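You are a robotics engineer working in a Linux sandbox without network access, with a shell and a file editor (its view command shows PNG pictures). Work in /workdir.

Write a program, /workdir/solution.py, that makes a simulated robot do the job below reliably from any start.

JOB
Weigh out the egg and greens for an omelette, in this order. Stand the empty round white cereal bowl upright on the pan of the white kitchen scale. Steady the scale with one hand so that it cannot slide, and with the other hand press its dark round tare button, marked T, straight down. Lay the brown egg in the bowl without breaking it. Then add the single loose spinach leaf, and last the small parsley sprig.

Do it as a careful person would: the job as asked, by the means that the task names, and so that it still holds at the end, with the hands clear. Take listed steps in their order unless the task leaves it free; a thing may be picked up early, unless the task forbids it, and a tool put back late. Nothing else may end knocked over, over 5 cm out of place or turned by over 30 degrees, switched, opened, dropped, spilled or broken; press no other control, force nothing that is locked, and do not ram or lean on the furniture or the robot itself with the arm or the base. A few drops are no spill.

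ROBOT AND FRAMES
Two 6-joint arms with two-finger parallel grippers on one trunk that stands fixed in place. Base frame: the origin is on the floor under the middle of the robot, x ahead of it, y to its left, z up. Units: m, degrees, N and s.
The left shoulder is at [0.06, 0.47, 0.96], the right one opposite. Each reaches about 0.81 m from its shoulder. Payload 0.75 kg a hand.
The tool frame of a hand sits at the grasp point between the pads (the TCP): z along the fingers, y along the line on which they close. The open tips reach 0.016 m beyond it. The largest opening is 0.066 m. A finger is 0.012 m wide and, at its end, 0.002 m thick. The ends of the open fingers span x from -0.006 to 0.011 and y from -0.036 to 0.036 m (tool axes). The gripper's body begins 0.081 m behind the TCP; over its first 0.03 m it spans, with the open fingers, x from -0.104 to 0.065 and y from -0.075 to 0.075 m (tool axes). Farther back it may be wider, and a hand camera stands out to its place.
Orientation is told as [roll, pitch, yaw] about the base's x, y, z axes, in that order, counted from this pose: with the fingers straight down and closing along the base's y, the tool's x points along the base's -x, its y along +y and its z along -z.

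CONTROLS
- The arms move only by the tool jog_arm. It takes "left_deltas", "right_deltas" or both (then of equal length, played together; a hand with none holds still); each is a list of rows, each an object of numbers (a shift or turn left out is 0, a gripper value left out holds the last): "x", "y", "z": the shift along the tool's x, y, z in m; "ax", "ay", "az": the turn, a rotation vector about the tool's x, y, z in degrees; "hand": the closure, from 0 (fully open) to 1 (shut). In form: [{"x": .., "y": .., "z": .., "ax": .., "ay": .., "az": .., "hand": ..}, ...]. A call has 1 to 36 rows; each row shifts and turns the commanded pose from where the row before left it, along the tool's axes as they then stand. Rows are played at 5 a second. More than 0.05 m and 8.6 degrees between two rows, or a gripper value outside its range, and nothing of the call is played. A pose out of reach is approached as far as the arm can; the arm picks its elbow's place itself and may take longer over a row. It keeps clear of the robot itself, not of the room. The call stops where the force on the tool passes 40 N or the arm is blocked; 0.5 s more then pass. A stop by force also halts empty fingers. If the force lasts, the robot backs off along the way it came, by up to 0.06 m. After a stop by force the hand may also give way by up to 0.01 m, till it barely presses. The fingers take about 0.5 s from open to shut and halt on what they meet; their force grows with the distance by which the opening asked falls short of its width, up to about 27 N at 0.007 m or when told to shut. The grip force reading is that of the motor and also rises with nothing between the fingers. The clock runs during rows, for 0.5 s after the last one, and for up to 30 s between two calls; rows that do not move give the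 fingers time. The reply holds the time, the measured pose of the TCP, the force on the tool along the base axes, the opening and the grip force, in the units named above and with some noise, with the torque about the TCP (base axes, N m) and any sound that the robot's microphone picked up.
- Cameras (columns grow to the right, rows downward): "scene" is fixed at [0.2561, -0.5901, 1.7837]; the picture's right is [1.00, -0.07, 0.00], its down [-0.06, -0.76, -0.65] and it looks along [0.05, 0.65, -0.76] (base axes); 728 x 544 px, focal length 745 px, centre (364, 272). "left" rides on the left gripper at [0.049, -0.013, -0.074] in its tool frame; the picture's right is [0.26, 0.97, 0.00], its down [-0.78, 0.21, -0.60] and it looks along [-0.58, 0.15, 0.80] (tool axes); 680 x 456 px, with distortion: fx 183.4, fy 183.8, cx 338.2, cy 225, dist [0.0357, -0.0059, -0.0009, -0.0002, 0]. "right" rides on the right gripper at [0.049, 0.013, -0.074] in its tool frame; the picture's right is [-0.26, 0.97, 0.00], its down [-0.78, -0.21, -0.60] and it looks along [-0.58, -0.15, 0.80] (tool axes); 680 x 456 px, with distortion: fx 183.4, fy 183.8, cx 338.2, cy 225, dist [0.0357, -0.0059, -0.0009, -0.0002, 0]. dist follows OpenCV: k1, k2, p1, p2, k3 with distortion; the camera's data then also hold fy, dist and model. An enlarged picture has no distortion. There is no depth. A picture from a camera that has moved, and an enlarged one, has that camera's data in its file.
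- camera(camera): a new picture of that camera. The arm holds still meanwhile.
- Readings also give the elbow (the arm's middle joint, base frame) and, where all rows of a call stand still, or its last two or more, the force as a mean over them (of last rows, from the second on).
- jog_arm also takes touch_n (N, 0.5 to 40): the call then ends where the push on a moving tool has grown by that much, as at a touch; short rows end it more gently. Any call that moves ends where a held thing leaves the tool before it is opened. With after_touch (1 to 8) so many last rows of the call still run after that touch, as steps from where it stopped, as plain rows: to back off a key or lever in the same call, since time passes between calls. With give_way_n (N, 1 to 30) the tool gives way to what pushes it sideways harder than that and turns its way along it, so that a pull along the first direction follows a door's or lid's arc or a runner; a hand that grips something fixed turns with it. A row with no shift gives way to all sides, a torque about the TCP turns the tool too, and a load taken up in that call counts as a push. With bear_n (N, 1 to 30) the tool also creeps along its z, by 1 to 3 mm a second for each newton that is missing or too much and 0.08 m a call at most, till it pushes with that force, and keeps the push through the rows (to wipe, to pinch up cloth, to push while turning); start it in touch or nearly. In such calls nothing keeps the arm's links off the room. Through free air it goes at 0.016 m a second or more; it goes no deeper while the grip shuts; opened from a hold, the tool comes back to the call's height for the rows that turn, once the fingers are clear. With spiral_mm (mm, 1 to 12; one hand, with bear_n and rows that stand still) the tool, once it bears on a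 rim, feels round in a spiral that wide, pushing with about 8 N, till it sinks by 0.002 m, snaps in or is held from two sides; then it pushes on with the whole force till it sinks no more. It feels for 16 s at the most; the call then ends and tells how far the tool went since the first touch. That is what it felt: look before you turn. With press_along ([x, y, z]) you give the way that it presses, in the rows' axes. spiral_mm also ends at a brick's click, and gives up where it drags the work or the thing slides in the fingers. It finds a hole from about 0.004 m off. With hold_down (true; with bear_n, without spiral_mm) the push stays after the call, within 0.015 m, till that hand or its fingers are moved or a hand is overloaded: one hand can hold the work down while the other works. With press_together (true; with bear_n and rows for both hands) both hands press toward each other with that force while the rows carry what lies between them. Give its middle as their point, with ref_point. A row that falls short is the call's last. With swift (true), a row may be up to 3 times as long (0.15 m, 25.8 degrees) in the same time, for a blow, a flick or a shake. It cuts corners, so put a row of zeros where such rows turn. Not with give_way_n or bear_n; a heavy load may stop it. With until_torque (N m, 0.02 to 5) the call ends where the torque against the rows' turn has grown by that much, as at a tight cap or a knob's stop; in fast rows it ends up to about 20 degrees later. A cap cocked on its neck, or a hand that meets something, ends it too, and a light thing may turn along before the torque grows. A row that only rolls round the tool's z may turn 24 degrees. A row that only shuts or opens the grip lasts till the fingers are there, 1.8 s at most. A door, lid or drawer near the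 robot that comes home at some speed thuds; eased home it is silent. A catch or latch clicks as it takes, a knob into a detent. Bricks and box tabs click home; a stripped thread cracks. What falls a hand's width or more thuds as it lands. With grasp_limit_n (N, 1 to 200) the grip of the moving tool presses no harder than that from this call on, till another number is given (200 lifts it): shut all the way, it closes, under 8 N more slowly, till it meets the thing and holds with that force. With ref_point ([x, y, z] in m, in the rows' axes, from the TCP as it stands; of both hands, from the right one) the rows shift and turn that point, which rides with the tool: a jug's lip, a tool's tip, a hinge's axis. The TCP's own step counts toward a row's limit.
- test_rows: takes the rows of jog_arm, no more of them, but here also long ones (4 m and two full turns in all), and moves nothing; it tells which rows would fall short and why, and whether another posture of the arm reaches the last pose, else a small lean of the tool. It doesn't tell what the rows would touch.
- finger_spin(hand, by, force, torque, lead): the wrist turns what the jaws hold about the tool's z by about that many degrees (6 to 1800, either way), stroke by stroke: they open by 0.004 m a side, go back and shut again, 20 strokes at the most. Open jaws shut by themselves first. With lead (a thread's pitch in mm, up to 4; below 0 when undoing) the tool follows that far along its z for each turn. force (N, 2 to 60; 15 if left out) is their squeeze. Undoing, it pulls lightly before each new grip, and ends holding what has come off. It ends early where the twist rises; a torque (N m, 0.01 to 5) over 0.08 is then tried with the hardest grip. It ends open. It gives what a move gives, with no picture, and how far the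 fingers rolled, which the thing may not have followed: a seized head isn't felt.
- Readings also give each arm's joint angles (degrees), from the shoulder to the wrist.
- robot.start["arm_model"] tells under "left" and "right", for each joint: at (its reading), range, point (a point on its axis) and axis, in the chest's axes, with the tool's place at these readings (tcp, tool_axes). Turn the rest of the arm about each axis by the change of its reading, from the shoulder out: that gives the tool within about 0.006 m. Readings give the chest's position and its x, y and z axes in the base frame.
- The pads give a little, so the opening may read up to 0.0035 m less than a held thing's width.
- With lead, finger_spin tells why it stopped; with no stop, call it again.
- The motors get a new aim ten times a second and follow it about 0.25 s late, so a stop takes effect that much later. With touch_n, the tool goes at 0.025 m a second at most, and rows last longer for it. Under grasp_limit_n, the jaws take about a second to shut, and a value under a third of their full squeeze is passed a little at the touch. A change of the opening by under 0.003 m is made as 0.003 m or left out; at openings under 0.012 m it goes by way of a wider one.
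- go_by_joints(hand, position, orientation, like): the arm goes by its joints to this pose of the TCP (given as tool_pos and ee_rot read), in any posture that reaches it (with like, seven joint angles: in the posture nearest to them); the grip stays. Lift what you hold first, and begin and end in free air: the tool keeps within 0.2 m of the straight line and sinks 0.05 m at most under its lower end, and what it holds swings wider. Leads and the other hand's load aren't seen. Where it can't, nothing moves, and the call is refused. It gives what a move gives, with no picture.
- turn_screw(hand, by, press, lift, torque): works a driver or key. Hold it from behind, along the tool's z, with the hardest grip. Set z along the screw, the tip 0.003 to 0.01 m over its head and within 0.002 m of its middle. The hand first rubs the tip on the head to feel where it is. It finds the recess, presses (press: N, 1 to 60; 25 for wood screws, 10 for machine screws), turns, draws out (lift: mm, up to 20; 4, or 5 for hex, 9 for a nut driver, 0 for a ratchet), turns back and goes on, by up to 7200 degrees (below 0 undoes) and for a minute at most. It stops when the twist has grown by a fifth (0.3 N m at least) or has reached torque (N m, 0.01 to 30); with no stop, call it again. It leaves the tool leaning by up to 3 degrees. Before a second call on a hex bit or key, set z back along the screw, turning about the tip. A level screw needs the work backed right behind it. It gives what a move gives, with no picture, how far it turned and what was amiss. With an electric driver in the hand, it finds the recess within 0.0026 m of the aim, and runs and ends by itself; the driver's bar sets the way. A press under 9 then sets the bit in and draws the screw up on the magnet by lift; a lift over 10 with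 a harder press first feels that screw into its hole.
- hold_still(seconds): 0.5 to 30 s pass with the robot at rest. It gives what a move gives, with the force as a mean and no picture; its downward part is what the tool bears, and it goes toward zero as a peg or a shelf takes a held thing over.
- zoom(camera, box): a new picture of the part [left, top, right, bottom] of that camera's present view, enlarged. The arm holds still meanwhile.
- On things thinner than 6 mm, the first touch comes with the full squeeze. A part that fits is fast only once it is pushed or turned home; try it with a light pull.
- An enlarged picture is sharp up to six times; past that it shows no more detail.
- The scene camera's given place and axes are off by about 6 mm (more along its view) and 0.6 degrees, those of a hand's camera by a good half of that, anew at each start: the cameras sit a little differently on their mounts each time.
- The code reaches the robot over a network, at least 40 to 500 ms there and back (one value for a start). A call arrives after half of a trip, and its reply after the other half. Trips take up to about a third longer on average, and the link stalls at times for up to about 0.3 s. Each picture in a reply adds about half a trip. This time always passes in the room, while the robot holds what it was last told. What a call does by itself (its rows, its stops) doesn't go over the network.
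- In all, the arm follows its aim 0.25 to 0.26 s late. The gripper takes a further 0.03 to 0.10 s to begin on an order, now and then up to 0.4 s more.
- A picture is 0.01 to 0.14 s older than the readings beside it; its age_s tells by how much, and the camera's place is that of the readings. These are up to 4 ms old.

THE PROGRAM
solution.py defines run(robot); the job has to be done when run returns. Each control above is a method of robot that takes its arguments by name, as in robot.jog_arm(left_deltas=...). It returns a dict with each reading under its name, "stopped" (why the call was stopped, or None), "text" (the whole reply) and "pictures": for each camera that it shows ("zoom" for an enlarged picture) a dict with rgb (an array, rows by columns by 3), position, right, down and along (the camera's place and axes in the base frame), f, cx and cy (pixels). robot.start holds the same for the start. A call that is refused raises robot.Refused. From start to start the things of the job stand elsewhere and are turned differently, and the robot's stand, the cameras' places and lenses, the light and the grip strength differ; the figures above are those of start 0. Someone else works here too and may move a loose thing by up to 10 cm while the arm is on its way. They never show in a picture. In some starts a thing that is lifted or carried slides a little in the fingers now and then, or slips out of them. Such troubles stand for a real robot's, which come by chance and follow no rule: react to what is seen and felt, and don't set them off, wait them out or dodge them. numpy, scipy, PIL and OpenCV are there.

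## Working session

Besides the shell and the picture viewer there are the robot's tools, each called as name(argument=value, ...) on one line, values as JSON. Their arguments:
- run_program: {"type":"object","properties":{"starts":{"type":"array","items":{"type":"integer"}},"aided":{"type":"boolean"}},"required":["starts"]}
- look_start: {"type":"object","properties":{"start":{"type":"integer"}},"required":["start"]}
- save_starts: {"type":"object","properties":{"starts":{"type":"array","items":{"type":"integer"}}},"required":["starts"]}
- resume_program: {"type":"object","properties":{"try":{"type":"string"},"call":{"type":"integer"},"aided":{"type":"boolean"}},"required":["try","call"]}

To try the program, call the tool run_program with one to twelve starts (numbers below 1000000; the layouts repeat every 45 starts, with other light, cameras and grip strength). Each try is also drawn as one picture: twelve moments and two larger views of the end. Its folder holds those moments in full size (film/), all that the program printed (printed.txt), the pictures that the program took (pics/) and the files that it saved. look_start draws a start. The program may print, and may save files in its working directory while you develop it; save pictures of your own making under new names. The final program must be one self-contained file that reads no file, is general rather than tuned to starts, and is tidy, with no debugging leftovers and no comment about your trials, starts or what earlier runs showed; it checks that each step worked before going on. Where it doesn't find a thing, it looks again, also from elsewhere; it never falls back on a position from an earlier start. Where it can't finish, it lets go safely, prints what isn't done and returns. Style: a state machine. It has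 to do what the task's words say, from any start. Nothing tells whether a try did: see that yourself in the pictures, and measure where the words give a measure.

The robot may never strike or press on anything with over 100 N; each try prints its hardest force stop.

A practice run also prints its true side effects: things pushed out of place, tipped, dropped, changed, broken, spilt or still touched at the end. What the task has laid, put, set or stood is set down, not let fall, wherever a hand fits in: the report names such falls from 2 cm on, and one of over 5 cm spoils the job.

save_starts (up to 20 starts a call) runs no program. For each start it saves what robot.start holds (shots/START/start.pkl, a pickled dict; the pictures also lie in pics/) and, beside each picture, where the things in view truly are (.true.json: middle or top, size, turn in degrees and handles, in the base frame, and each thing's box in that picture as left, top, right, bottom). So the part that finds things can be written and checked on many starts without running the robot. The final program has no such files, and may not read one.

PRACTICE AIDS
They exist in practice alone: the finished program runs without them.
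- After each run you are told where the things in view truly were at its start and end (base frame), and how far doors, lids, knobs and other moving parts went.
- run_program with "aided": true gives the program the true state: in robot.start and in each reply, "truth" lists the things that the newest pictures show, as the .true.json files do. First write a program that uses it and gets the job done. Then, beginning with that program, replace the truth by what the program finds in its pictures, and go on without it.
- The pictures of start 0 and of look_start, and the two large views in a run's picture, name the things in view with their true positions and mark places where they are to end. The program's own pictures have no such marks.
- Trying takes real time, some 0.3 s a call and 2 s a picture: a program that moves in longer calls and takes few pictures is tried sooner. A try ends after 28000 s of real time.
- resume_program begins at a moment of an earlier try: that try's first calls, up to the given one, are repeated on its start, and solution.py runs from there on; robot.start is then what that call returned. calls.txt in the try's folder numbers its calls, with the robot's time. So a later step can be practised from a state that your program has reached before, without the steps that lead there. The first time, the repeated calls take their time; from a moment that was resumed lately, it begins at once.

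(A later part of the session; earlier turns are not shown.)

```bash
cd /workdir && ls && wc -l src/*.py && cat src/00_head.py && cat src/05_dev.py && cat build.py
```

```text
build.py
dev
log.txt
pics
runs
shots
solution.py
src
start0
  149 src/00_head.py
   46 src/05_dev.py
  480 src/10_vision.py
  315 src/20_arm.py
  368 src/30_plan.py
  459 src/40_job.py
 1817 total
"""Weigh out an egg, a spinach leaf and a parsley sprig in a tared bowl.

The scene camera finds the things. Each arm is calibrated against the scale with its own camera,
which then guides every grasp. A state machine works through the steps and checks each of them.
Lengths are in metres and angles in radians unless a name says otherwise.
"""
from dataclasses import dataclass, replace
from enum import Enum, auto
from functools import lru_cache
from itertools import product

import cv2
import numpy as np
from scipy import ndimage
from scipy.optimize import least_squares
from scipy.spatial import ConvexHull
from scipy.spatial.distance import cdist
from scipy.spatial.transform import Rotation

# ---------------------------------------------------------------- the things

COUNTER = 0.900
WORK_AREA = np.array([[0.17, -0.52], [0.74, 0.56]])

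SCALE_TOP = COUNTER + 0.018
SCALE_HALF = np.array([0.110, 0.085])
SCALE_SLAB = 0.0058
# Places on the scale's face: u runs from its middle toward the display, v toward the button's side.
PAN = np.array([-0.018, 0.0])
PAN_HALF = np.array([0.070, 0.073])
BUTTON = np.array([0.0865, 0.055])
BUTTON_RADIUS = 0.009
BUTTON_TOP = SCALE_TOP + 0.003
DISPLAY = np.array([0.087, 0.0])
DISPLAY_HALF = np.array([0.012, 0.030])

BOWL_HEIGHT = 0.068
RIM_RADIUS = 0.073
FOOT_RADIUS = 0.030
BOWL_FLOOR = 0.008
# The middle of the bowl's wall as radius and height above the foot, from the floor to the rim.
BOWL_WALL = np.array([[0.0, 0.0045], [0.030, 0.0045], [0.039, 0.010], [0.050, 0.019], [0.060, 0.0295],
                      [0.066, 0.040], [0.070, 0.052], [0.073, 0.065]])
WALL_HALF = 0.0035


@dataclass(frozen=True)
class Food:
    name: str
    middle: float        # height of its middle over what it lies on
    half_height: float
    area: float          # as seen from above
    bite: float          # how far the fingertips reach past its middle
    squeeze: float       # N
    turn_cost: float     # of gripping it a radian off square
    tilt_cost: float     # of one fingertip standing a radian higher than the other
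    grips: tuple         # where along its longer side it may be taken


EGG = Food("egg", 0.020, 0.021, 0.00178, 0.012, 8.0, 1.6, 12.0, (0.0,))
SPINACH = Food("spinach leaf", 0.005, 0.004, 0.00165, 0.003, 7.0, 12.0, 200.0, (0.0,))
PARSLEY = Food("parsley sprig", 0.019, 0.015, 0.00190, 0.013, 7.0, 4.0, 15.0,
               (-0.024, -0.016, -0.008, 0.0, 0.008, 0.016, 0.024))
FOODS = (EGG, SPINACH, PARSLEY)

# ---------------------------------------------------------------- the robot

SHOULDERS = {"left": np.array([0.06, 0.47, 0.96]), "right": np.array([0.06, -0.47, 0.96])}
SHOULDER, ELBOW, PITCH = 1, 2, 4
UPPER_ARM = np.array([0.06, 0.0, 0.30])
FOREARM = 0.30
HAND = 0.20
TIP = 0.016
TIP_MIDDLE = 0.0025
TIP_HALF_WIDTH = 0.006
FULL_OPENING = 0.066
FULL_SQUEEZE = 200.0
CAMERA = np.array([0.049, 0.0, -0.074])
FINGERS_DOWN = np.diag([-1.0, 1.0, -1.0])

# ---------------------------------------------------------------- geometry

UP = np.array([0.0, 0.0, 1.0])


def rot_x(angle):
    c, s = np.cos(angle), np.sin(angle)
    return np.array([[1.0, 0.0, 0.0], [0.0, c, -s], [0.0, s, c]])


def rot_y(angle):
    c, s = np.cos(angle), np.sin(angle)
    return np.array([[c, 0.0, s], [0.0, 1.0, 0.0], [-s, 0.0, c]])


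def rot_z(angle):
    c, s = np.cos(angle), np.sin(angle)
    return np.array([[c, -s, 0.0], [s, c, 0.0], [0.0, 0.0, 1.0]])


def turn(vector):
    return Rotation.from_rotvec(vector).as_matrix()


def turn_of(matrix):
    return Rotation.from_matrix(matrix).as_rotvec()


def heading(angle):
    return np.stack([np.cos(angle), np.sin(angle)], -1)


def bearing(vector):
    return np.arctan2(vector[1], vector[0])


def wrap(angle):
    return (angle + np.pi) % (2 * np.pi) - np.pi


def at(xy, z):
    """The point or points xy at height z."""
    xy = np.asarray(xy, float)[..., :2]
    return np.concatenate([xy, np.broadcast_to(z, xy.shape[:-1])[..., None]], -1)


def norm(vector):
    return np.linalg.norm(vector, axis=-1)


def degrees(low, high, step):
    """Angles from low to high degrees, in radians."""
    return np.radians(np.arange(low, high + step / 2, step))


def rings(*radii, count=8):
    """The origin and points on circles about it."""
    spokes = heading(np.arange(count) * 2 * np.pi / count)
    return np.vstack([np.zeros((1, 2))] + [radius * spokes for radius in radii])


def closure(opening):
    return float(np.clip(1 - opening / FULL_OPENING, 0, 1))


class Setback(Exception):
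    """A step did not go as planned."""


import pickle as _pickle
np.set_printoptions(suppress=True, linewidth=220, precision=4)
_LOG = []
TRACE_FILE = "log.txt"
def trace(*items):
    def show(v):
        if isinstance(v, (float, np.floating)): return "%.4f" % v
        return str(v)
    line = " ".join(show(v) for v in items)
    if TRACE_FILE is None: print(line)
    elif TRACE_FILE:
        with open(TRACE_FILE, "a") as f: f.write(line + "\n")


_COUNT = [0]
def dev_keep(view):
    _COUNT[0] += 1
    name = "v%03d" % _COUNT[0]
    if TRACE_FILE:
        cv2.imwrite(name + ".jpg", view.rgb[..., ::-1], [cv2.IMWRITE_JPEG_QUALITY, 95])
        _pickle.dump({k: v for k, v in vars(view).items() if k != "rgb"}, open(name + ".pkl", "wb"))
    return name
_WATCH = [None]
_LAST = {}
def dev_note(arm, reply):
    out = ""
    for t in reply.get("truth", []):
        if t["name"] not in ("cereal bowl", "kitchen scale", "egg", "spinach leaf", "parsley sprig"): continue
        c = np.array(t.get("centre", [0, 0, 0]))
        if t["name"] == _WATCH[0]:
            out = "| %s tilt %s" % (t["centre"], t["tilt"]) + out
        if t["name"] not in _LAST: _LAST[t["name"]] = c
        if norm(c - _LAST[t["name"]]) > 0.004:
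            if t["name"] != _WATCH[0] or norm(arm.pose.point - c) > 0.11:
                out += " MOVED %s %s->%s" % (t["name"], _LAST[t["name"]].tolist(), c.tolist())
            _LAST[t["name"]] = c
    other = "left" if arm.side == "right" else "right"
    if reply[other + "_tool_pos"][2] < 0.96: out += " other z %.4f Fz %.1f" % (reply[other + "_tool_pos"][2], reply[other + "_wrist_force"][2])
    return out
def dev_watch(name):
    _WATCH[0] = name
    return name
def dev_say(c):
    if c.arm is None: return "none %.1f" % c.cost
    z = c.pose.axes[:, 2]; q = np.degrees(c.arm.joints_for(c.pose))
    return "%s cost %.1f lean %.0f L %.3f roll %.0f at %s open %.3f %s" % (c.arm.side, c.cost, np.degrees(np.arccos(min(1, -z[2]))), norm(c.pose.point - HAND * z - c.arm.shoulder), q[5], c.pose.point, c.opening, "RELAY" if isinstance(c.detail, Sighting) else c.detail if not isinstance(c.detail, Choice) else "")
import glob,sys,re
final='final' in sys.argv
extra=[a for a in sys.argv[1:] if a.endswith('.py')]
parts=[]
for f in sorted(glob.glob('/workdir/src/*.py'))+extra:
    if final and 'dev' in f.split('/')[-1]: continue
    t=open(f).read()
    if final: t=''.join(l for l in t.splitlines(True) if not l.lstrip().startswith('trace('))
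    parts.append(t.rstrip('\n')+'\n')
open('/workdir/solution.py','w').write('\n\n'.join(parts))
compile(open('/workdir/solution.py').read(),'solution.py','exec')
print('built',sum(p.count('\n') for p in parts),'lines')
```

```bash
cd /workdir && cat src/20_arm.py
```

```text
# ---------------------------------------------------------------- kinematics

@dataclass
class Pose:
    point: np.ndarray
    axes: np.ndarray

    def shifted(self, vector):
        return Pose(self.point + vector, self.axes)

    def carry(self, local):
        return self.point + np.asarray(local) @ self.axes.T

    def local(self, points):
        return (np.asarray(points) - self.point) @ self.axes

    def toward(self, other, share):
        return Pose(self.point + share * (other.point - self.point),
                    self.axes @ turn(share * turn_of(self.axes.T @ other.axes)))

    def gap(self, other):
        return norm(other.point - self.point), norm(turn_of(self.axes.T @ other.axes))


def read_pose(reply, side):
    turned = Rotation.from_euler("xyz", reply[f"{side}_ee_rot"], degrees=True).as_matrix()
    return Pose(np.array(reply[f"{side}_tool_pos"]), turned @ FINGERS_DOWN)


def arm_points(side, joints):
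    """Elbow, wrist and the tool's pose."""
    waist = rot_z(joints[0])
    elbow = SHOULDERS[side] + waist @ rot_y(joints[SHOULDER]) @ UPPER_ARM
    forearm = waist @ rot_y(joints[SHOULDER] + joints[ELBOW])
    wrist = elbow + FOREARM * forearm[:, 2]
    axes = forearm @ rot_z(joints[3]) @ rot_y(joints[PITCH]) @ rot_z(joints[5])
    return elbow, wrist, Pose(wrist + HAND * axes[:, 2], axes)


def forward(side, joints):
    return arm_points(side, joints)[2]


def inverse(side, pose):
    """Joints with the elbow up; a pose out of reach gives the stretched arm."""
    wrist = pose.point - HAND * pose.axes[:, 2] - SHOULDERS[side]
    upper, kink = norm(UPPER_ARM), np.arctan2(UPPER_ARM[0], UPPER_ARM[2])
    bend = np.arccos(np.clip((wrist @ wrist - upper ** 2 - FOREARM ** 2) / (2 * upper * FOREARM), -1, 1))
    waist = bearing(wrist)
    shoulder = (np.arctan2(norm(wrist[:2]), wrist[2]) - kink
                - np.arctan2(FOREARM * np.sin(bend), upper + FOREARM * np.cos(bend)))
    rest = (rot_z(waist) @ rot_y(shoulder + bend + kink)).T @ pose.axes
    return np.array([waist, shoulder, bend + kink, np.arctan2(rest[1, 2], rest[0, 2]),
                     np.arccos(np.clip(rest[2, 2], -1, 1)), np.arctan2(rest[2, 1], -rest[2, 0])])


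def tool_axes(facing, lean=0.0, lean_toward=None):
    """Fingers down with the camera looking toward the bearing facing, then their tips swung out by lean."""
    toward = facing if lean_toward is None else lean_toward
    return rot_z(toward) @ rot_y(-lean) @ rot_z(facing - toward) @ FINGERS_DOWN


def rows_between(start, goal):
    """Rows for jog_arm that take the command from one pose to the other."""
    distance, angle = start.gap(goal)
    count = int(max(distance / 0.048, angle / np.radians(8.4))) + 1
    poses = [start.toward(goal, share) for share in np.linspace(0, 1, count + 1)]
    steps = [np.r_[a.local(b.point), np.degrees(turn_of(a.axes.T @ b.axes))] for a, b in zip(poses, poses[1:])]
    return [dict(zip(("x", "y", "z", "ax", "ay", "az"), map(float, step))) for step in steps]


# ---------------------------------------------------------------- an arm

class Arm:
    """Moves one arm in true coordinates: corrects its readings and takes up its joints' friction.

    Things are approached and left by the shoulder alone. At the counter's height that is a
    vertical move, and no other joint has to turn round on the way.
    """

    # How far a command must lead each joint to move it.
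    DRAG = np.radians([0.15, 1.0, 0.35, 0.2, 0.25, 0.2])
    JOINT_LOW = np.radians([-150, -85, 25, -150, 15, -168])
    JOINT_HIGH = np.radians([150, 66, 160, 150, 123, 168])
    # With a straighter elbow, the friction of shoulder and elbow together reads like a collision.
    STRETCHED = np.radians(49)

    def __init__(self, robot, side):
        self.robot, self.side, self.shoulder = robot, side, SHOULDERS[side]
        self.offsets, self.shift, self.mount = np.zeros(6), np.zeros(3), None
        self.sightings, self.clicks = [], 0
        self.drag, self.lead = self.DRAG.copy(), np.zeros(6)
        self.take(robot.start)
        self.home = inverse(side, Pose(self.shoulder + [0.26, 0.0, 0.19], FINGERS_DOWN))

    def take(self, reply):
        self.read = read_pose(reply, self.side)
        self.joints = inverse(self.side, self.read)
        self.opening = reply[f"{self.side}_opening"]
        self.clicks += "click" in str(reply.get("heard", ""))

    @property
    def pose(self):
        return self.pose_at(self.joints)

    def pose_at(self, joints):
        return forward(self.side, joints + self.offsets).shifted(self.shift)

    def joints_for(self, pose):
        return inverse(self.side, pose.shifted(-self.shift)) - self.offsets

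    def reaches(self, pose):
        joints = self.joints_for(pose)
        return bool(np.all((joints > self.JOINT_LOW) & (joints < self.JOINT_HIGH)))

    def outward(self, xy):
        return bearing(xy[:2] - self.shoulder[:2])

    def distance(self, xy):
        return norm(np.asarray(xy)[..., :2] - self.shoulder[:2])

    def raised(self, joints, height):
        return joints - np.eye(6)[SHOULDER] * height / self.distance(self.pose_at(joints).point)

    def over(self, pose, height):
        return self.raised(self.joints_for(pose), height)

    def folded(self, joints):
        """Joint positions that lead from these to an unstretched arm, by the shoulder and then by the elbow."""
        bend = self.STRETCHED - joints[ELBOW]
        if bend < np.radians(1):
            return [joints]
        corner = joints - bend / 2 * (np.eye(6)[SHOULDER] - np.eye(6)[PITCH])
        return [joints, np.minimum(corner, self.JOINT_HIGH), corner + bend * (np.eye(6)[ELBOW] - np.eye(6)[PITCH])]

    def viewpoint(self, target, distance, lean=0.0, swerve=0.0):
        """Joints with which the camera sees the target from the distance, as steeply as the arm can."""
        toward = self.outward(target) + swerve
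        sight = CAMERA + distance * rot_y(np.radians(-7))[:, 2]
        for lean in np.arange(lean, np.radians(62), np.radians(3)):
            axes = tool_axes(toward, lean)
            joints = self.joints_for(Pose(target - axes @ sight, axes))
            if joints[ELBOW] > self.STRETCHED and joints[PITCH] < self.JOINT_HIGH[PITCH]:
                break
        return self.folded(joints)[-1]

    # ---- moving

    def jog(self, rows, **options):
        for first in range(0, len(rows), 36):
            reply = self.robot.jog_arm(**{f"{self.side}_deltas": rows[first:first + 36]}, **options)
            self.take(reply)
            trace("  jog", self.side, reply["time"], len(rows), self.pose.point, "L %.3f" % norm(arm_points(self.side, self.joints)[1] - self.shoulder), "F %.0f" % norm(reply[self.side + "_wrist_force"]), reply[self.side + "_wrist_force"][2], "o", self.opening, reply.get("heard") or "", "STOP " + reply["stopped"][:230] if reply["stopped"] else "", dev_note(self, reply))
            if reply["stopped"]:
                self.lead = np.zeros(6)
                raise Setback(f"the {self.side} arm was stopped")

    def follow(self, path, opening=None):
        """Go through the joint positions, one for each row, with the command leading them as needed."""
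        joints, rows, before = self.joints, [], np.clip(self.lead / self.drag, -1, 1)
        command = forward(self.side, joints + self.lead)
        for target in np.clip(path, self.JOINT_LOW, self.JOINT_HIGH):
            self.lead = np.clip(self.lead + 4 * (target - joints), -self.drag, self.drag)
            if target[ELBOW] < self.STRETCHED:
                pair = [SHOULDER, ELBOW]
                self.lead[pair] *= np.abs(target - joints)[pair] > 1e-4
            joints, goal = target, forward(self.side, target + self.lead)
            rows += rows_between(command, goal)
            command = goal
        if opening is not None:
            rows[-min(3, len(rows)) if opening > self.opening else 0]["hand"] = closure(opening)
        self.jog(rows)
        if np.max(np.abs(joints - self.joints)) > np.radians(6):
            raise Setback(f"the {self.side} arm did not get where it was sent")
        # What a joint falls short by after it has turned round tells its drag.
        after = self.lead / self.drag
        lesson = (np.abs(after - before) > 1.9) * after * (joints - self.joints)
        self.drag = np.clip(self.drag + 0.3 * lesson, 0.5 * self.DRAG, 1.8 * self.DRAG)
        self.lead = after * self.drag
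        trace("     miss", np.degrees(joints - self.joints).round(2), "drag", np.degrees(self.drag).round(2), after.round(1))

    def paced(self, corners, step):
        """Joint positions for the rows of a way through the corners that begins and ends gently."""
        poses = [self.pose_at(joints) for joints in corners]
        gaps = np.array([a.gap(b) for a, b in zip(poses, poses[1:])])
        rows = np.r_[0.0, np.cumsum(np.max(gaps / [step, np.radians(250 * step)], 1) + 1e-9)]
        shares = np.linspace(0, 1, int(rows[-1]) + 3)[1:]
        shares += 0.4 * (shares ** 2 * (3 - 2 * shares) - shares)
        return list(np.array([np.interp(shares * rows[-1], rows, joint) for joint in np.transpose(corners)]).T)

    def glide(self, joints, step=0.015, opening=None):
        self.follow(self.paced([self.joints, joints], step), opening)

    def rise(self, height, step=0.012):
        end = self.pose.point[2] + height
        for _ in range(3):
            self.glide(self.raised(self.joints, end - self.pose.point[2]), step)
            if end - self.pose.point[2] < max(0.2 * height, 0.005):
                break

    def descend(self, pose, heights):
        """Come down toward the pose through the heights over it, as long as nothing is in the way."""
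        for height in heights:
            self.glide(self.over(pose, height), 0.008)
            if self.pose.point[2] > pose.point[2] + height + 0.009:
                raise Setback("something is in the fingers' way")

    def nudge(self, height):
        """Shift the command by the shoulder alone, however far that takes it from the hand."""
        command = self.joints + self.lead
        goal = self.raised(command, height)
        self.jog(rows_between(forward(self.side, command), forward(self.side, goal)))
        self.lead = goal - self.joints

    @property
    def push(self):
        """How far the command lies under the hand, beyond what friction takes up."""
        return (self.lead - self.drag)[SHOULDER] * self.distance(self.pose.point)

    def lower(self, end, push, stride=0.004):
        """Feel down to the height end; tell whether something holds the hand up against the push."""
        while self.push < push:
            left = self.pose.point[2] - self.push - end
            if left < 0.0005:
                return False
            self.nudge(-min(stride, left))
        return True

    def set_opening(self, opening):
        self.jog([{"hand": closure(opening)}, {}])

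    def grip(self, force):
        """Shut the fingers and wait for them to come to rest."""
        self.jog([{"hand": 1.0}, {}], grasp_limit_n=force)
        for _ in range(5):
            opening = self.opening
            self.jog([{}])
            if opening - self.opening < 0.0005:
                break

    def scrape_shut(self, force):
        """Shut fingers whose tips rest on something, easing off them until they slide and at last lift."""
        height, sliding = self.pose.point[2], False
        self.nudge(self.push + 0.6 * self.drag[SHOULDER] * self.distance(self.pose.point))
        self.jog([{"hand": 1.0}], grasp_limit_n=force)
        for _ in range(30):
            opening = self.opening
            if sliding:
                self.jog([{}])
            elif self.pose.point[2] < height + 0.0005:
                self.nudge(0.002)
            else:
                break
            sliding = opening - self.opening > 0.0005

    # ---- seeing

    def raw_view(self, points):
        """A picture by the hand's camera, enlarged to the points if they are in view."""
        lens, first = View(self.robot.start["pictures"][self.side]), read_pose(self.robot.start, self.side)
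        lens.position = self.read.carry(first.local(lens.position))
        lens.axes = lens.axes @ first.axes @ self.read.axes.T
        box = self.corrected(lens).box(points)
        if box is None:
            return View(self.robot.camera(camera=self.side)["pictures"][self.side])
        return View(self.robot.zoom(camera=self.side, box=box)["pictures"]["zoom"])

    def corrected(self, view):
        pose = self.pose
        view.position = pose.carry(self.read.local(view.position) + (0.0 if self.mount is None else self.mount))
        view.axes = view.axes @ self.read.axes @ pose.axes.T
        return view

    def look(self, xy, reach, z=SCALE_TOP):
        view = self.corrected(self.raw_view(at(xy[:2] + reach * heading(degrees(0, 330, 30)), z)))
        trace("  look", self.side, dev_keep(view))
        return view

    # ---- calibration

    def measure_mount(self):
        """Find where the camera sits from how it sees the open fingertips."""
        around_tips = self.pose.carry([[x, y, TIP] for x in (-0.02, 0.03) for y in (-0.06, 0.06)])
        self.mount = find_mount(self.raw_view(around_tips), self.read.point, self.read.axes, self.opening)
        trace("mount", self.side, self.mount)
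        if self.mount is not None:
            self.sightings = []

    def calibrate(self, scale, bowl):
        """Learn the joints' offsets from one more look at the scale."""
        view = self.look(scale.xy, 0.16 if self.sightings else 0.19)
        seen, covariance, score = sight_scale(view, scale, bowl)
        trace("sight", self.side, score, (seen[:3] - np.r_[scale.xy, SCALE_TOP]) * 1000, np.degrees(seen[3:]))
        if score < 0.5:
            return
        pose = self.pose
        floor = np.diag([0.001] * 3 + [np.radians(0.25)] * 3) ** 2
        sightings = self.sightings + [(self.joints, pose.local(seen[:3]), pose.axes.T @ turn(seen[3:]),
                                       at(scale.xy, SCALE_TOP), np.linalg.inv(np.linalg.cholesky(covariance + floor)))]
        working = inverse(self.side, Pose(self.shoulder + [0.45, 0.0, 0.0], FINGERS_DOWN))

        def residuals(values):
            offsets, shift = values[:6], at(values[6:], 0.0)
            # However far the joints are off, the fingertips mostly are so by millimetres only.
            drift = forward(self.side, working + offsets).point - forward(self.side, working).point
            misses = [offsets / np.radians(4), shift[:2] / 0.012, drift / 0.012]
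            for joints, point, axes, middle, weight in sightings:
                hand = forward(self.side, joints + offsets).shifted(shift)
                misses.append(weight @ np.r_[hand.carry(point) - middle, turn_of(hand.axes @ axes)])
            return np.concatenate(misses)

        result = least_squares(residuals, np.r_[self.offsets, self.shift[:2]], x_scale=0.01)
        trace("calibrate", self.side, 2 * result.cost, np.degrees(result.x[:6]).round(1), result.x[6:] * 1000)
        if 2 * result.cost < 30 + 15 * len(sightings):
            self.offsets, self.shift, self.sightings = result.x[:6], at(result.x[6:], 0.0), sightings
```

```bash
cd /workdir && cat src/30_plan.py
```

```text
# ---------------------------------------------------------------- room for the hand

# Rail, motor, camera and wrist of the gripper, in tool axes.
GRIPPER_BOXES = (((-0.030, -0.075, -0.101), (0.030, 0.075, -0.073)),
                 ((-0.115, -0.027, -0.134), (-0.050, 0.027, -0.083)),
                 ((0.038, -0.030, -0.094), (0.065, 0.030, -0.069)),
                 ((-0.030, -0.030, -0.230), (0.030, 0.030, -0.110)))
ROOMY = 0.012
RELAY_COST = 6.0
WORST_COST = 40.0


def box_surface(low, high, spacing):
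    ticks = [np.linspace(a, b, int(np.ceil((b - a) / spacing)) + 1) for a, b in zip(low, high)]
    points = np.stack(np.meshgrid(*ticks), -1).reshape(-1, len(low))
    return points[np.any((points == low) | (points == high), 1)]


@lru_cache(maxsize=None)
def gripper_surface(opening_mm, spacing=0.007):
    """Points on the gripper, in tool axes."""
    parts = [box_surface(low, high, 1.3 * spacing) for low, high in GRIPPER_BOXES]
    for back in np.arange(0.0, 0.086, 0.7 * spacing):
        middle = np.interp(back, [0.0, 0.06], [TIP_MIDDLE, 0.0])
        half = np.interp(back, [0.0, 0.03, 0.06], [TIP_HALF_WIDTH, 0.016, 0.028])
        thick = np.interp(back, [0.0, 0.02, 0.046, 0.06], [0.003, 0.011, 0.022, 0.026])
        section = box_surface((middle - half, 0.0), (middle + half, thick), spacing) + [0.0, opening_mm / 2000]
        parts += [at(section * [1, side], TIP - back) for side in (-1, 1)]
    return np.vstack(parts)


@lru_cache(maxsize=None)
def wall_distances():
    """Distance from the bowl's wall for each millimetre of radius and height."""
    wall = np.vstack([np.linspace(a, b, 12) for a, b in zip(BOWL_WALL, BOWL_WALL[1:])])
    grid = np.stack(np.meshgrid(*[np.arange(140) * 0.001] * 2, indexing="ij"), -1)
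    return norm(grid[:, :, None] - wall).min(-1) - WALL_HALF


def bowl_balls(foot):
    spokes = heading(degrees(0, 345, 15))
    return np.vstack([np.c_[foot + at(radius * spokes, z), np.full(len(spokes), 0.005)] for radius, z in BOWL_WALL[1:]])


def arm_balls(arm, pose, opening=0.0):
    """Balls that cover an arm's gripper and forearm at the pose, with room to spare."""
    elbow, wrist, _ = arm_points(arm.side, arm.joints_for(pose))
    hand = pose.carry(gripper_surface(round(1000 * opening), 0.022))
    return np.vstack([np.c_[hand, np.full(len(hand), 0.02)], np.c_[np.linspace(wrist, elbow, 8), np.full(8, 0.06)]])


def in_hand(pose, balls):
    return np.c_[pose.local(balls[:, :3]), balls[:, 3]]


def lowest_tip(axes, opening=0.0):
    """The point of the fingertips, in tool axes, that first meets a level surface."""
    corners = np.array([[TIP_MIDDLE + x * TIP_HALF_WIDTH, y * (opening / 2 + 0.002), TIP] for x in (-1, 1) for y in (-1, 1)])
    heights = corners @ axes[2]
    return np.average(corners, 0, np.exp((heights.min() - heights) / 0.0007))


@dataclass
class Room:
    """What stands on the counter.

    The fingertips may touch whatever is no higher than floor. The bowl counts as larger by berth.
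    """
    scale: Scale
    bowl: np.ndarray
    balls: np.ndarray
    floor: float = COUNTER
    berth: float = 0.0

    def also(self, balls):
        return replace(self, balls=np.vstack([self.balls, balls]))

    def distance(self, points, tips=False):
        beyond = np.concatenate([np.abs(self.scale.local(points)) - SCALE_HALF, points[..., 2:] - SCALE_TOP], -1)
        scale = norm(np.maximum(beyond, 0)) + np.minimum(beyond.max(-1), 0)
        distance = np.minimum(points[..., 2] - COUNTER + tips, scale + tips * (self.floor >= SCALE_TOP))
        if self.bowl is not None:
            offset = points - self.bowl
            radius, height = (np.clip(np.rint(1000 * v), 0, 139).astype(int) for v in (norm(offset[..., :2]), offset[..., 2]))
            distance = np.minimum(distance, wall_distances()[radius, height] - self.berth)
        if len(self.balls):
            flat = points.reshape(-1, 3)
            gaps = (cdist(flat, self.balls[:, :3]) - self.balls[:, 3]).min(1)
            distance = np.minimum(distance, gaps.reshape(distance.shape))
        return distance

    def gap(self, balls, tips=False):
        return np.min(self.distance(balls[..., :3], tips) - balls[..., 3], -1)

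    def clearance(self, pose, opening, touching=True):
        local = gripper_surface(round(1000 * opening), 0.007 if touching else 0.012)
        points = pose.carry(local)
        top = max(SCALE_TOP + BOWL_HEIGHT, np.max(self.balls[:, 2] + self.balls[:, 3], initial=0.0))
        near = points[:, 2] < top + 0.04
        return np.min(self.distance(points[near], touching & (local[near, 2] > TIP - 0.025)), initial=0.04)

    def crowding(self, pose, opening):
        """The cost of coming down to the pose so near to other things."""
        least = ROOMY
        for height in (0.0, 0.02, 0.045):
            least = min(least, self.clearance(pose.shifted(height * UP), opening))
            if least < 0.001:
                return np.inf
        return ((ROOMY - least) / 0.005) ** 2


# ---------------------------------------------------------------- choosing poses

@dataclass
class Choice:
    """A pose for an arm, the opening with which it goes there, and what speaks against it."""
    cost: float
    arm: Arm = None
    pose: Pose = None
    opening: float = 0.0
    detail: object = None

    def __bool__(self):
        return bool(self.cost < WORST_COST)


def cheapest(choices):
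    return min(choices, key=lambda choice: choice.cost, default=Choice(np.inf))


def strain(arm, points, axes):
    """The cost of stretching the arm to the poses."""
    stretch = norm(points - HAND * axes[..., 2] - arm.shoulder - arm.shift)
    return np.where(stretch < 0.605, (np.maximum(stretch - 0.56, 0) / 0.02) ** 2.5, np.inf)


def choose(arm, room, points, axes, costs, openings, further=None):
    """The cheapest pose that the arm reaches with room for its hand; its detail is its index."""
    costs = costs + strain(arm, points, axes)
    openings = np.broadcast_to(openings, costs.shape)
    best = Choice(WORST_COST)
    for k in np.argsort(costs):
        if costs[k] >= best.cost - 0.05:
            break
        pose = Pose(points[k], axes[k])
        if not arm.reaches(pose):
            continue
        cost = costs[k] + room.crowding(pose, openings[k])
        if further and cost < best.cost:
            cost += further(k, pose)
        if cost < best.cost:
            best = Choice(cost, arm, pose, float(openings[k]), k)
    return best


def stances(outward, spins, leans, swerves=(0.0,)):
    """Tool axes that lean about the bearing outward and are spun about the fingers; and their three angles."""
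    angles = np.array([(spin, lean, swerve) for spin, lean, swerve in product(spins, leans, swerves) if lean or not swerve])
    return np.array([tool_axes(outward + swerve + spin, lean, outward + swerve) for spin, lean, swerve in angles]), *angles.T


def plan_touch(arm, room, points, costs, lean_scale, grain):
    """A pose in which the shut fingertips come down on one of the points on the scale; its detail is that one's index."""
    axes, spins, leans, swerves = stances(arm.outward(points[0]), degrees(-120, 120, 30 * grain),
                                          degrees(0, 56, 4 * grain), degrees(-60, 60, 15 * grain))
    tips = np.array([a @ lowest_tip(a) for a in axes])
    costs = np.add.outer(costs, (leans / lean_scale) ** 2 + 0.15 * spins ** 2 + 0.3 * swerves ** 2)
    best = choose(arm, replace(room, floor=SCALE_TOP, berth=0.004), (points[:, None] - tips).reshape(-1, 3),
                  np.tile(axes, (len(points), 1, 1)), costs.ravel(), 0.0)
    return replace(best, detail=best.detail // len(axes)) if best else best


# Places on the scale's casing, off its pan, for the steadying hand; and what speaks against each.
STEADY_PLACES = np.array([[0.090, -0.064], [0.072, -0.068], [-0.102, 0.052], [-0.102, -0.052], [-0.102, 0.0]])
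STEADY_COSTS = np.array([0.0, 0.3, 3.0, 3.0, 3.5])


def plan_press(arm, room):
    return plan_touch(arm, room, at(room.scale.place(BUTTON), BUTTON_TOP)[None], np.zeros(1), np.radians(16), 1)


def plan_tare(arms, room, steady_costs):
    """The pressing arm's pose, with the steadying arm's as its detail."""
    places = at(room.scale.place(STEADY_PLACES), SCALE_TOP)
    plans = []
    for presser, holder in (arms, arms[::-1]):
        press = plan_press(presser, room)
        if press.cost < cheapest(plans).cost and press:
            beside = room.also(arm_balls(presser, press.pose))
            steady = plan_touch(holder, beside, places, steady_costs, np.radians(35), 2)
            plans.append(replace(press, cost=press.cost + steady.cost, detail=steady))
    return cheapest(plans)


def plan_food_grasp(arm, room, food, seen):
    """A grasp across the food; its detail is the width that the fingers should find."""
    options = []
    tilts = [tilt for tilt in degrees(-24, 24, 8) if food.tilt_cost * tilt ** 2 < 5]
    for swing, place in product(degrees(-90, 80, 10), food.grips):
        along, across = heading(seen.angle + swing), heading(seen.angle + swing + np.pi / 2)
        offsets = seen.outline - seen.xy
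        strip = offsets[np.abs(offsets @ along - place) < 0.009] @ across
        cost = food.turn_cost * swing ** 2 + (place / 0.025) ** 2
        if len(strip) < 20 or np.ptp(strip) > 0.058 or cost > 8:
            continue
        width = np.ptp(strip)
        grip = at(seen.xy + place * along + (strip.min() + strip.max()) / 2 * across, seen.floor + food.middle)
        cost += (max(width - 0.043, 0) / 0.008) ** 2 + (max(0.026 - width, 0) / 0.005) ** 2
        for facing in (seen.angle + swing, seen.angle + swing + np.pi):
            spin = wrap(facing - arm.outward(seen.xy))
            for lean, tilt in product(degrees(-45, 45, 7.5), tilts):
                axes = rot_z(facing) @ rot_x(tilt) @ rot_y(-lean) @ FINGERS_DOWN
                point = grip - axes @ [TIP_MIDDLE, 0.0, TIP - food.bite]
                opening = min(width + 0.022, FULL_OPENING)
                tip_drop = TIP * axes[2, 2] + TIP_MIDDLE * axes[2, 0] - TIP_HALF_WIDTH * abs(axes[2, 0]) - opening / 2 * abs(axes[2, 1])
                point[2] = max(point[2], seen.floor + 0.001 - tip_drop)
                options.append((point, axes, cost + 4 * lean ** 2 + food.tilt_cost * tilt ** 2 + 0.05 * spin ** 4, opening, width))
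    if not options:
        return Choice(np.inf)
    points, axes, costs, openings, widths = map(np.array, zip(*options))
    best = choose(arm, replace(room, floor=seen.floor), points, axes, costs, openings)
    return replace(best, detail=widths[best.detail]) if best else best


RIM_GRIP = np.array([0.0693, 0.053])
RIM_LEAN = np.radians(16)
RIM_SAG = np.radians(6)
RIM_OPENING = 0.042


def rim_pose(arm, foot, inward, lean):
    """Fingers astride the bowl's wall, at the place from which its middle lies toward the bearing inward."""
    sideways = -np.pi / 2 if arm.side == "left" else np.pi / 2
    axes = tool_axes(inward + sideways, lean, inward)
    return Pose(foot + at(-RIM_GRIP[0] * heading(inward), RIM_GRIP[1]) - TIP_MIDDLE * axes[:, 0], axes)


def plan_rim(arm, room, feet, costs, lean, further=None):
    """A hold on the rim of the bowl standing at one of the feet; its detail is that foot."""
    swerves = degrees(-60, 60, 15)
    poses = [rim_pose(arm, foot, arm.outward(foot) + swerve, lean) for foot in feet for swerve in swerves]
    best = choose(arm, replace(room, bowl=None), np.array([pose.point for pose in poses]),
                  np.array([pose.axes for pose in poses]), np.add.outer(costs, swerves ** 2).ravel(), RIM_OPENING,
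                  further and (lambda k, _: further(k // len(swerves))))
    return replace(best, detail=feet[best.detail // len(swerves)]) if best else best


def plan_release(arm, room, food, load, opening):
    """Where in the bowl to let go of the food, whose balls load gives in tool axes: as low as it goes."""
    outward = arm.outward(room.bowl)
    axes, spins, leans, _ = stances(outward, degrees(-150, 150, 30), degrees(0, 54, 6))
    offsets = rings(0.010, 0.020) if food is EGG else rings(0.010, 0.020, 0.030)
    middle = np.average(load[:, :3], 0, load[:, 3] ** 2)
    middles = np.repeat(room.bowl + at(offsets, BOWL_HEIGHT + 0.05), len(axes), 0)
    axes = np.tile(axes, (len(offsets), 1, 1))
    costs = np.tile(2 * leans ** 2 + 0.1 * spins ** 2, len(offsets))
    near = np.isfinite(strain(arm, at(middles, room.bowl[2] + 0.02) - axes @ middle, axes))
    middles, axes, costs = middles[near], axes[near], costs[near]
    if not len(costs):
        return Choice(np.inf)
    spread = np.einsum("nij,bj->nbi", axes, load[:, :3] - middle)
    inside = replace(room, balls=room.balls[norm(room.balls[:, :2] - room.bowl[:2]) < RIM_RADIUS])
    for _ in range(10):
        middles[:, 2] -= np.maximum((inside.distance(middles[:, None] + spread) - load[:, 3]).min(1), 0)
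    if food is EGG:
        # To one side, where it leaves room for the greens.
        aside = room.bowl[:2] + 0.018 * heading(outward + (np.pi / 2 if arm.side == "right" else -np.pi / 2))
        costs = costs + (norm(middles[:, :2] - aside) / 0.02) ** 2
    lifts = np.array([0.0, 0.003] if food is EGG else [0.0, 0.005, 0.010, 0.016])
    middles = (middles + lifts[:, None, None] * UP).reshape(-1, 3)
    axes, costs = np.tile(axes, (len(lifts), 1, 1)), np.add.outer(300 * lifts, costs).ravel()
    height = np.maximum(middles[:, 2] - room.bowl[2] - BOWL_FLOOR - food.middle, 0)
    return choose(arm, room, middles - axes @ middle, axes, costs + (height / (0.005 if food is EGG else 0.011)) ** 2, opening)


def reach_cost(arm, bowl):
    """Roughly what it costs the arm to lay something in the bowl."""
    return (max(arm.distance(bowl) - 0.565, 0) / 0.03) ** 2


def plan_bowl_on_pan(arm, arms, room, foods):
    """The bowl on the pan, as near its middle as reaching it, the button and its inside allows."""
    offsets = rings(0.011, 0.022, 0.033, count=12)
    feet = at(room.scale.place(PAN) + offsets, SCALE_TOP)
    costs = (norm(offsets) / 0.012) ** 2 + 12 * (norm(offsets) > 0.025)
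    for k, foot in enumerate(feet):
        handed_on = RELAY_COST + min(reach_cost(other, foot) for other in arms)
        for seen in foods:
            direct = min((reach_cost(other, foot) + (max(other.distance(seen.xy) - 0.57, 0) / 0.04) ** 2 for other in arms))
            costs[k] += 0.6 * min(direct, handed_on)

    @lru_cache(maxsize=None)
    def pressing(k):
        return min(min(plan_press(other, replace(room, bowl=feet[k])).cost for other in arms), 20)

    return plan_rim(arm, room, feet, costs - costs.min(), RIM_LEAN + RIM_SAG, pressing)


def spots_within(hull, margin):
    grid = np.stack(np.meshgrid(np.arange(*WORK_AREA[:, 0], 0.015), np.arange(-0.25, 0.25, 0.015)), -1).reshape(-1, 2)
    return grid[np.all(grid @ hull.equations[:, :2].T + hull.equations[:, 2] < -margin, 1)]


def plan_bowl_relay(giver, taker, room, hull):
    """A place on the counter or the scale from which the other arm can take the bowl on."""
    spots = spots_within(hull, FOOT_RADIUS)
    on_scale = np.all(np.abs(room.scale.local(spots) - PAN) < PAN_HALF - FOOT_RADIUS + 0.006, 1)
    feet, costs = [], []
    for foot in at(spots, np.where(on_scale, SCALE_TOP, COUNTER))[taker.distance(spots) < 0.69]:
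        gap = replace(room, bowl=None, floor=foot[2]).gap(bowl_balls(foot), True)
        if gap > 0.004:
            feet.append(foot)
            costs.append((max(0.02 - gap, 0) / 0.008) ** 2 + (max(taker.distance(foot) - 0.64, 0) / 0.02) ** 2)
    return plan_rim(giver, room, np.array(feet), np.array(costs), RIM_LEAN + RIM_SAG) if feet else Choice(np.inf)


def plan_food_relay(grasp, taker, room, food, seen, hull):
    """A place on the counter from which the other arm can take the food on; its detail is the food lying there."""
    options = []
    for xy, angle in product(spots_within(hull, 0.015), degrees(-150, 180, 30)):
        far = max(taker.distance(xy) - 0.55, 0)
        if far < 0.13 and grasp.arm.distance(xy) < 0.7:
            askew = np.sin(seen.angle + angle - taker.outward(xy)) ** 2
            cost = (far / 0.06) ** 2 + 15 * far * askew * food.turn_cost + 0.1 * angle ** 2
            point = at(xy, COUNTER) + rot_z(angle) @ (grasp.pose.point - at(seen.xy, seen.floor))
            options.append((point, rot_z(angle) @ grasp.pose.axes, cost, np.r_[xy, angle]))
    if not options:
        return Choice(np.inf)
    points, axes, costs, places = map(np.array, zip(*options))

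    def laid(k):
        return seen.moved(places[k, :2], places[k, 2], COUNTER)

    def hemmed_in(k, _):
        gap = room.gap(laid(k).balls, True)
        return (max(0.03 - gap, 0) / 0.012) ** 2 if gap > 0.005 else np.inf

    best = choose(grasp.arm, room, points, axes, costs, grasp.opening, hemmed_in)
    if not best:
        return best
    taken = plan_food_grasp(taker, room, food, laid(best.detail))
    return replace(best, cost=best.cost + 0.5 * taken.cost, detail=laid(best.detail))


# ---------------------------------------------------------------- ways through the air

def travel(arm, end, room, load=None, opening=None, step=0.028):
    """Take the arm to the joint position end, rising over whatever is in the way of its hand or its load."""
    leaving, arriving = arm.folded(arm.joints), arm.folded(end)[::-1]
    if norm(end - arm.joints) < np.radians(6):
        leaving, arriving = [arm.joints], [end]
    way = np.linspace(leaving[-1], arriving[0], 17)
    heights = np.array([arm.pose_at(joints).point[2] for joints in way])
    lifts = np.maximum(np.linspace(heights[0], heights[-1], len(way)) - heights, 0)
    width = max(arm.opening, opening or 0.0)

    def free(joints):
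        pose = arm.pose_at(joints)
        return (room.clearance(pose, width, False) > 0.024
                and (load is None or room.gap(np.c_[pose.carry(load[:, :3]), load[:, 3]]) > 0.02))

    for k, joints in enumerate(way):
        while lifts[k] < 0.16 and not free(arm.raised(joints, lifts[k])):
            lifts[k] += 0.01
    lifts = ndimage.uniform_filter1d(ndimage.maximum_filter1d(lifts, 5), 3)
    middle = [way[0]] + [arm.raised(joints, lift) for joints, lift in zip(way, lifts)] + [way[-1]]
    legs = list(zip(leaving, leaving[1:])) + [middle] + list(zip(arriving, arriving[1:]))
    arm.follow([joints for leg in legs for joints in arm.paced(leg, step)], opening)
```

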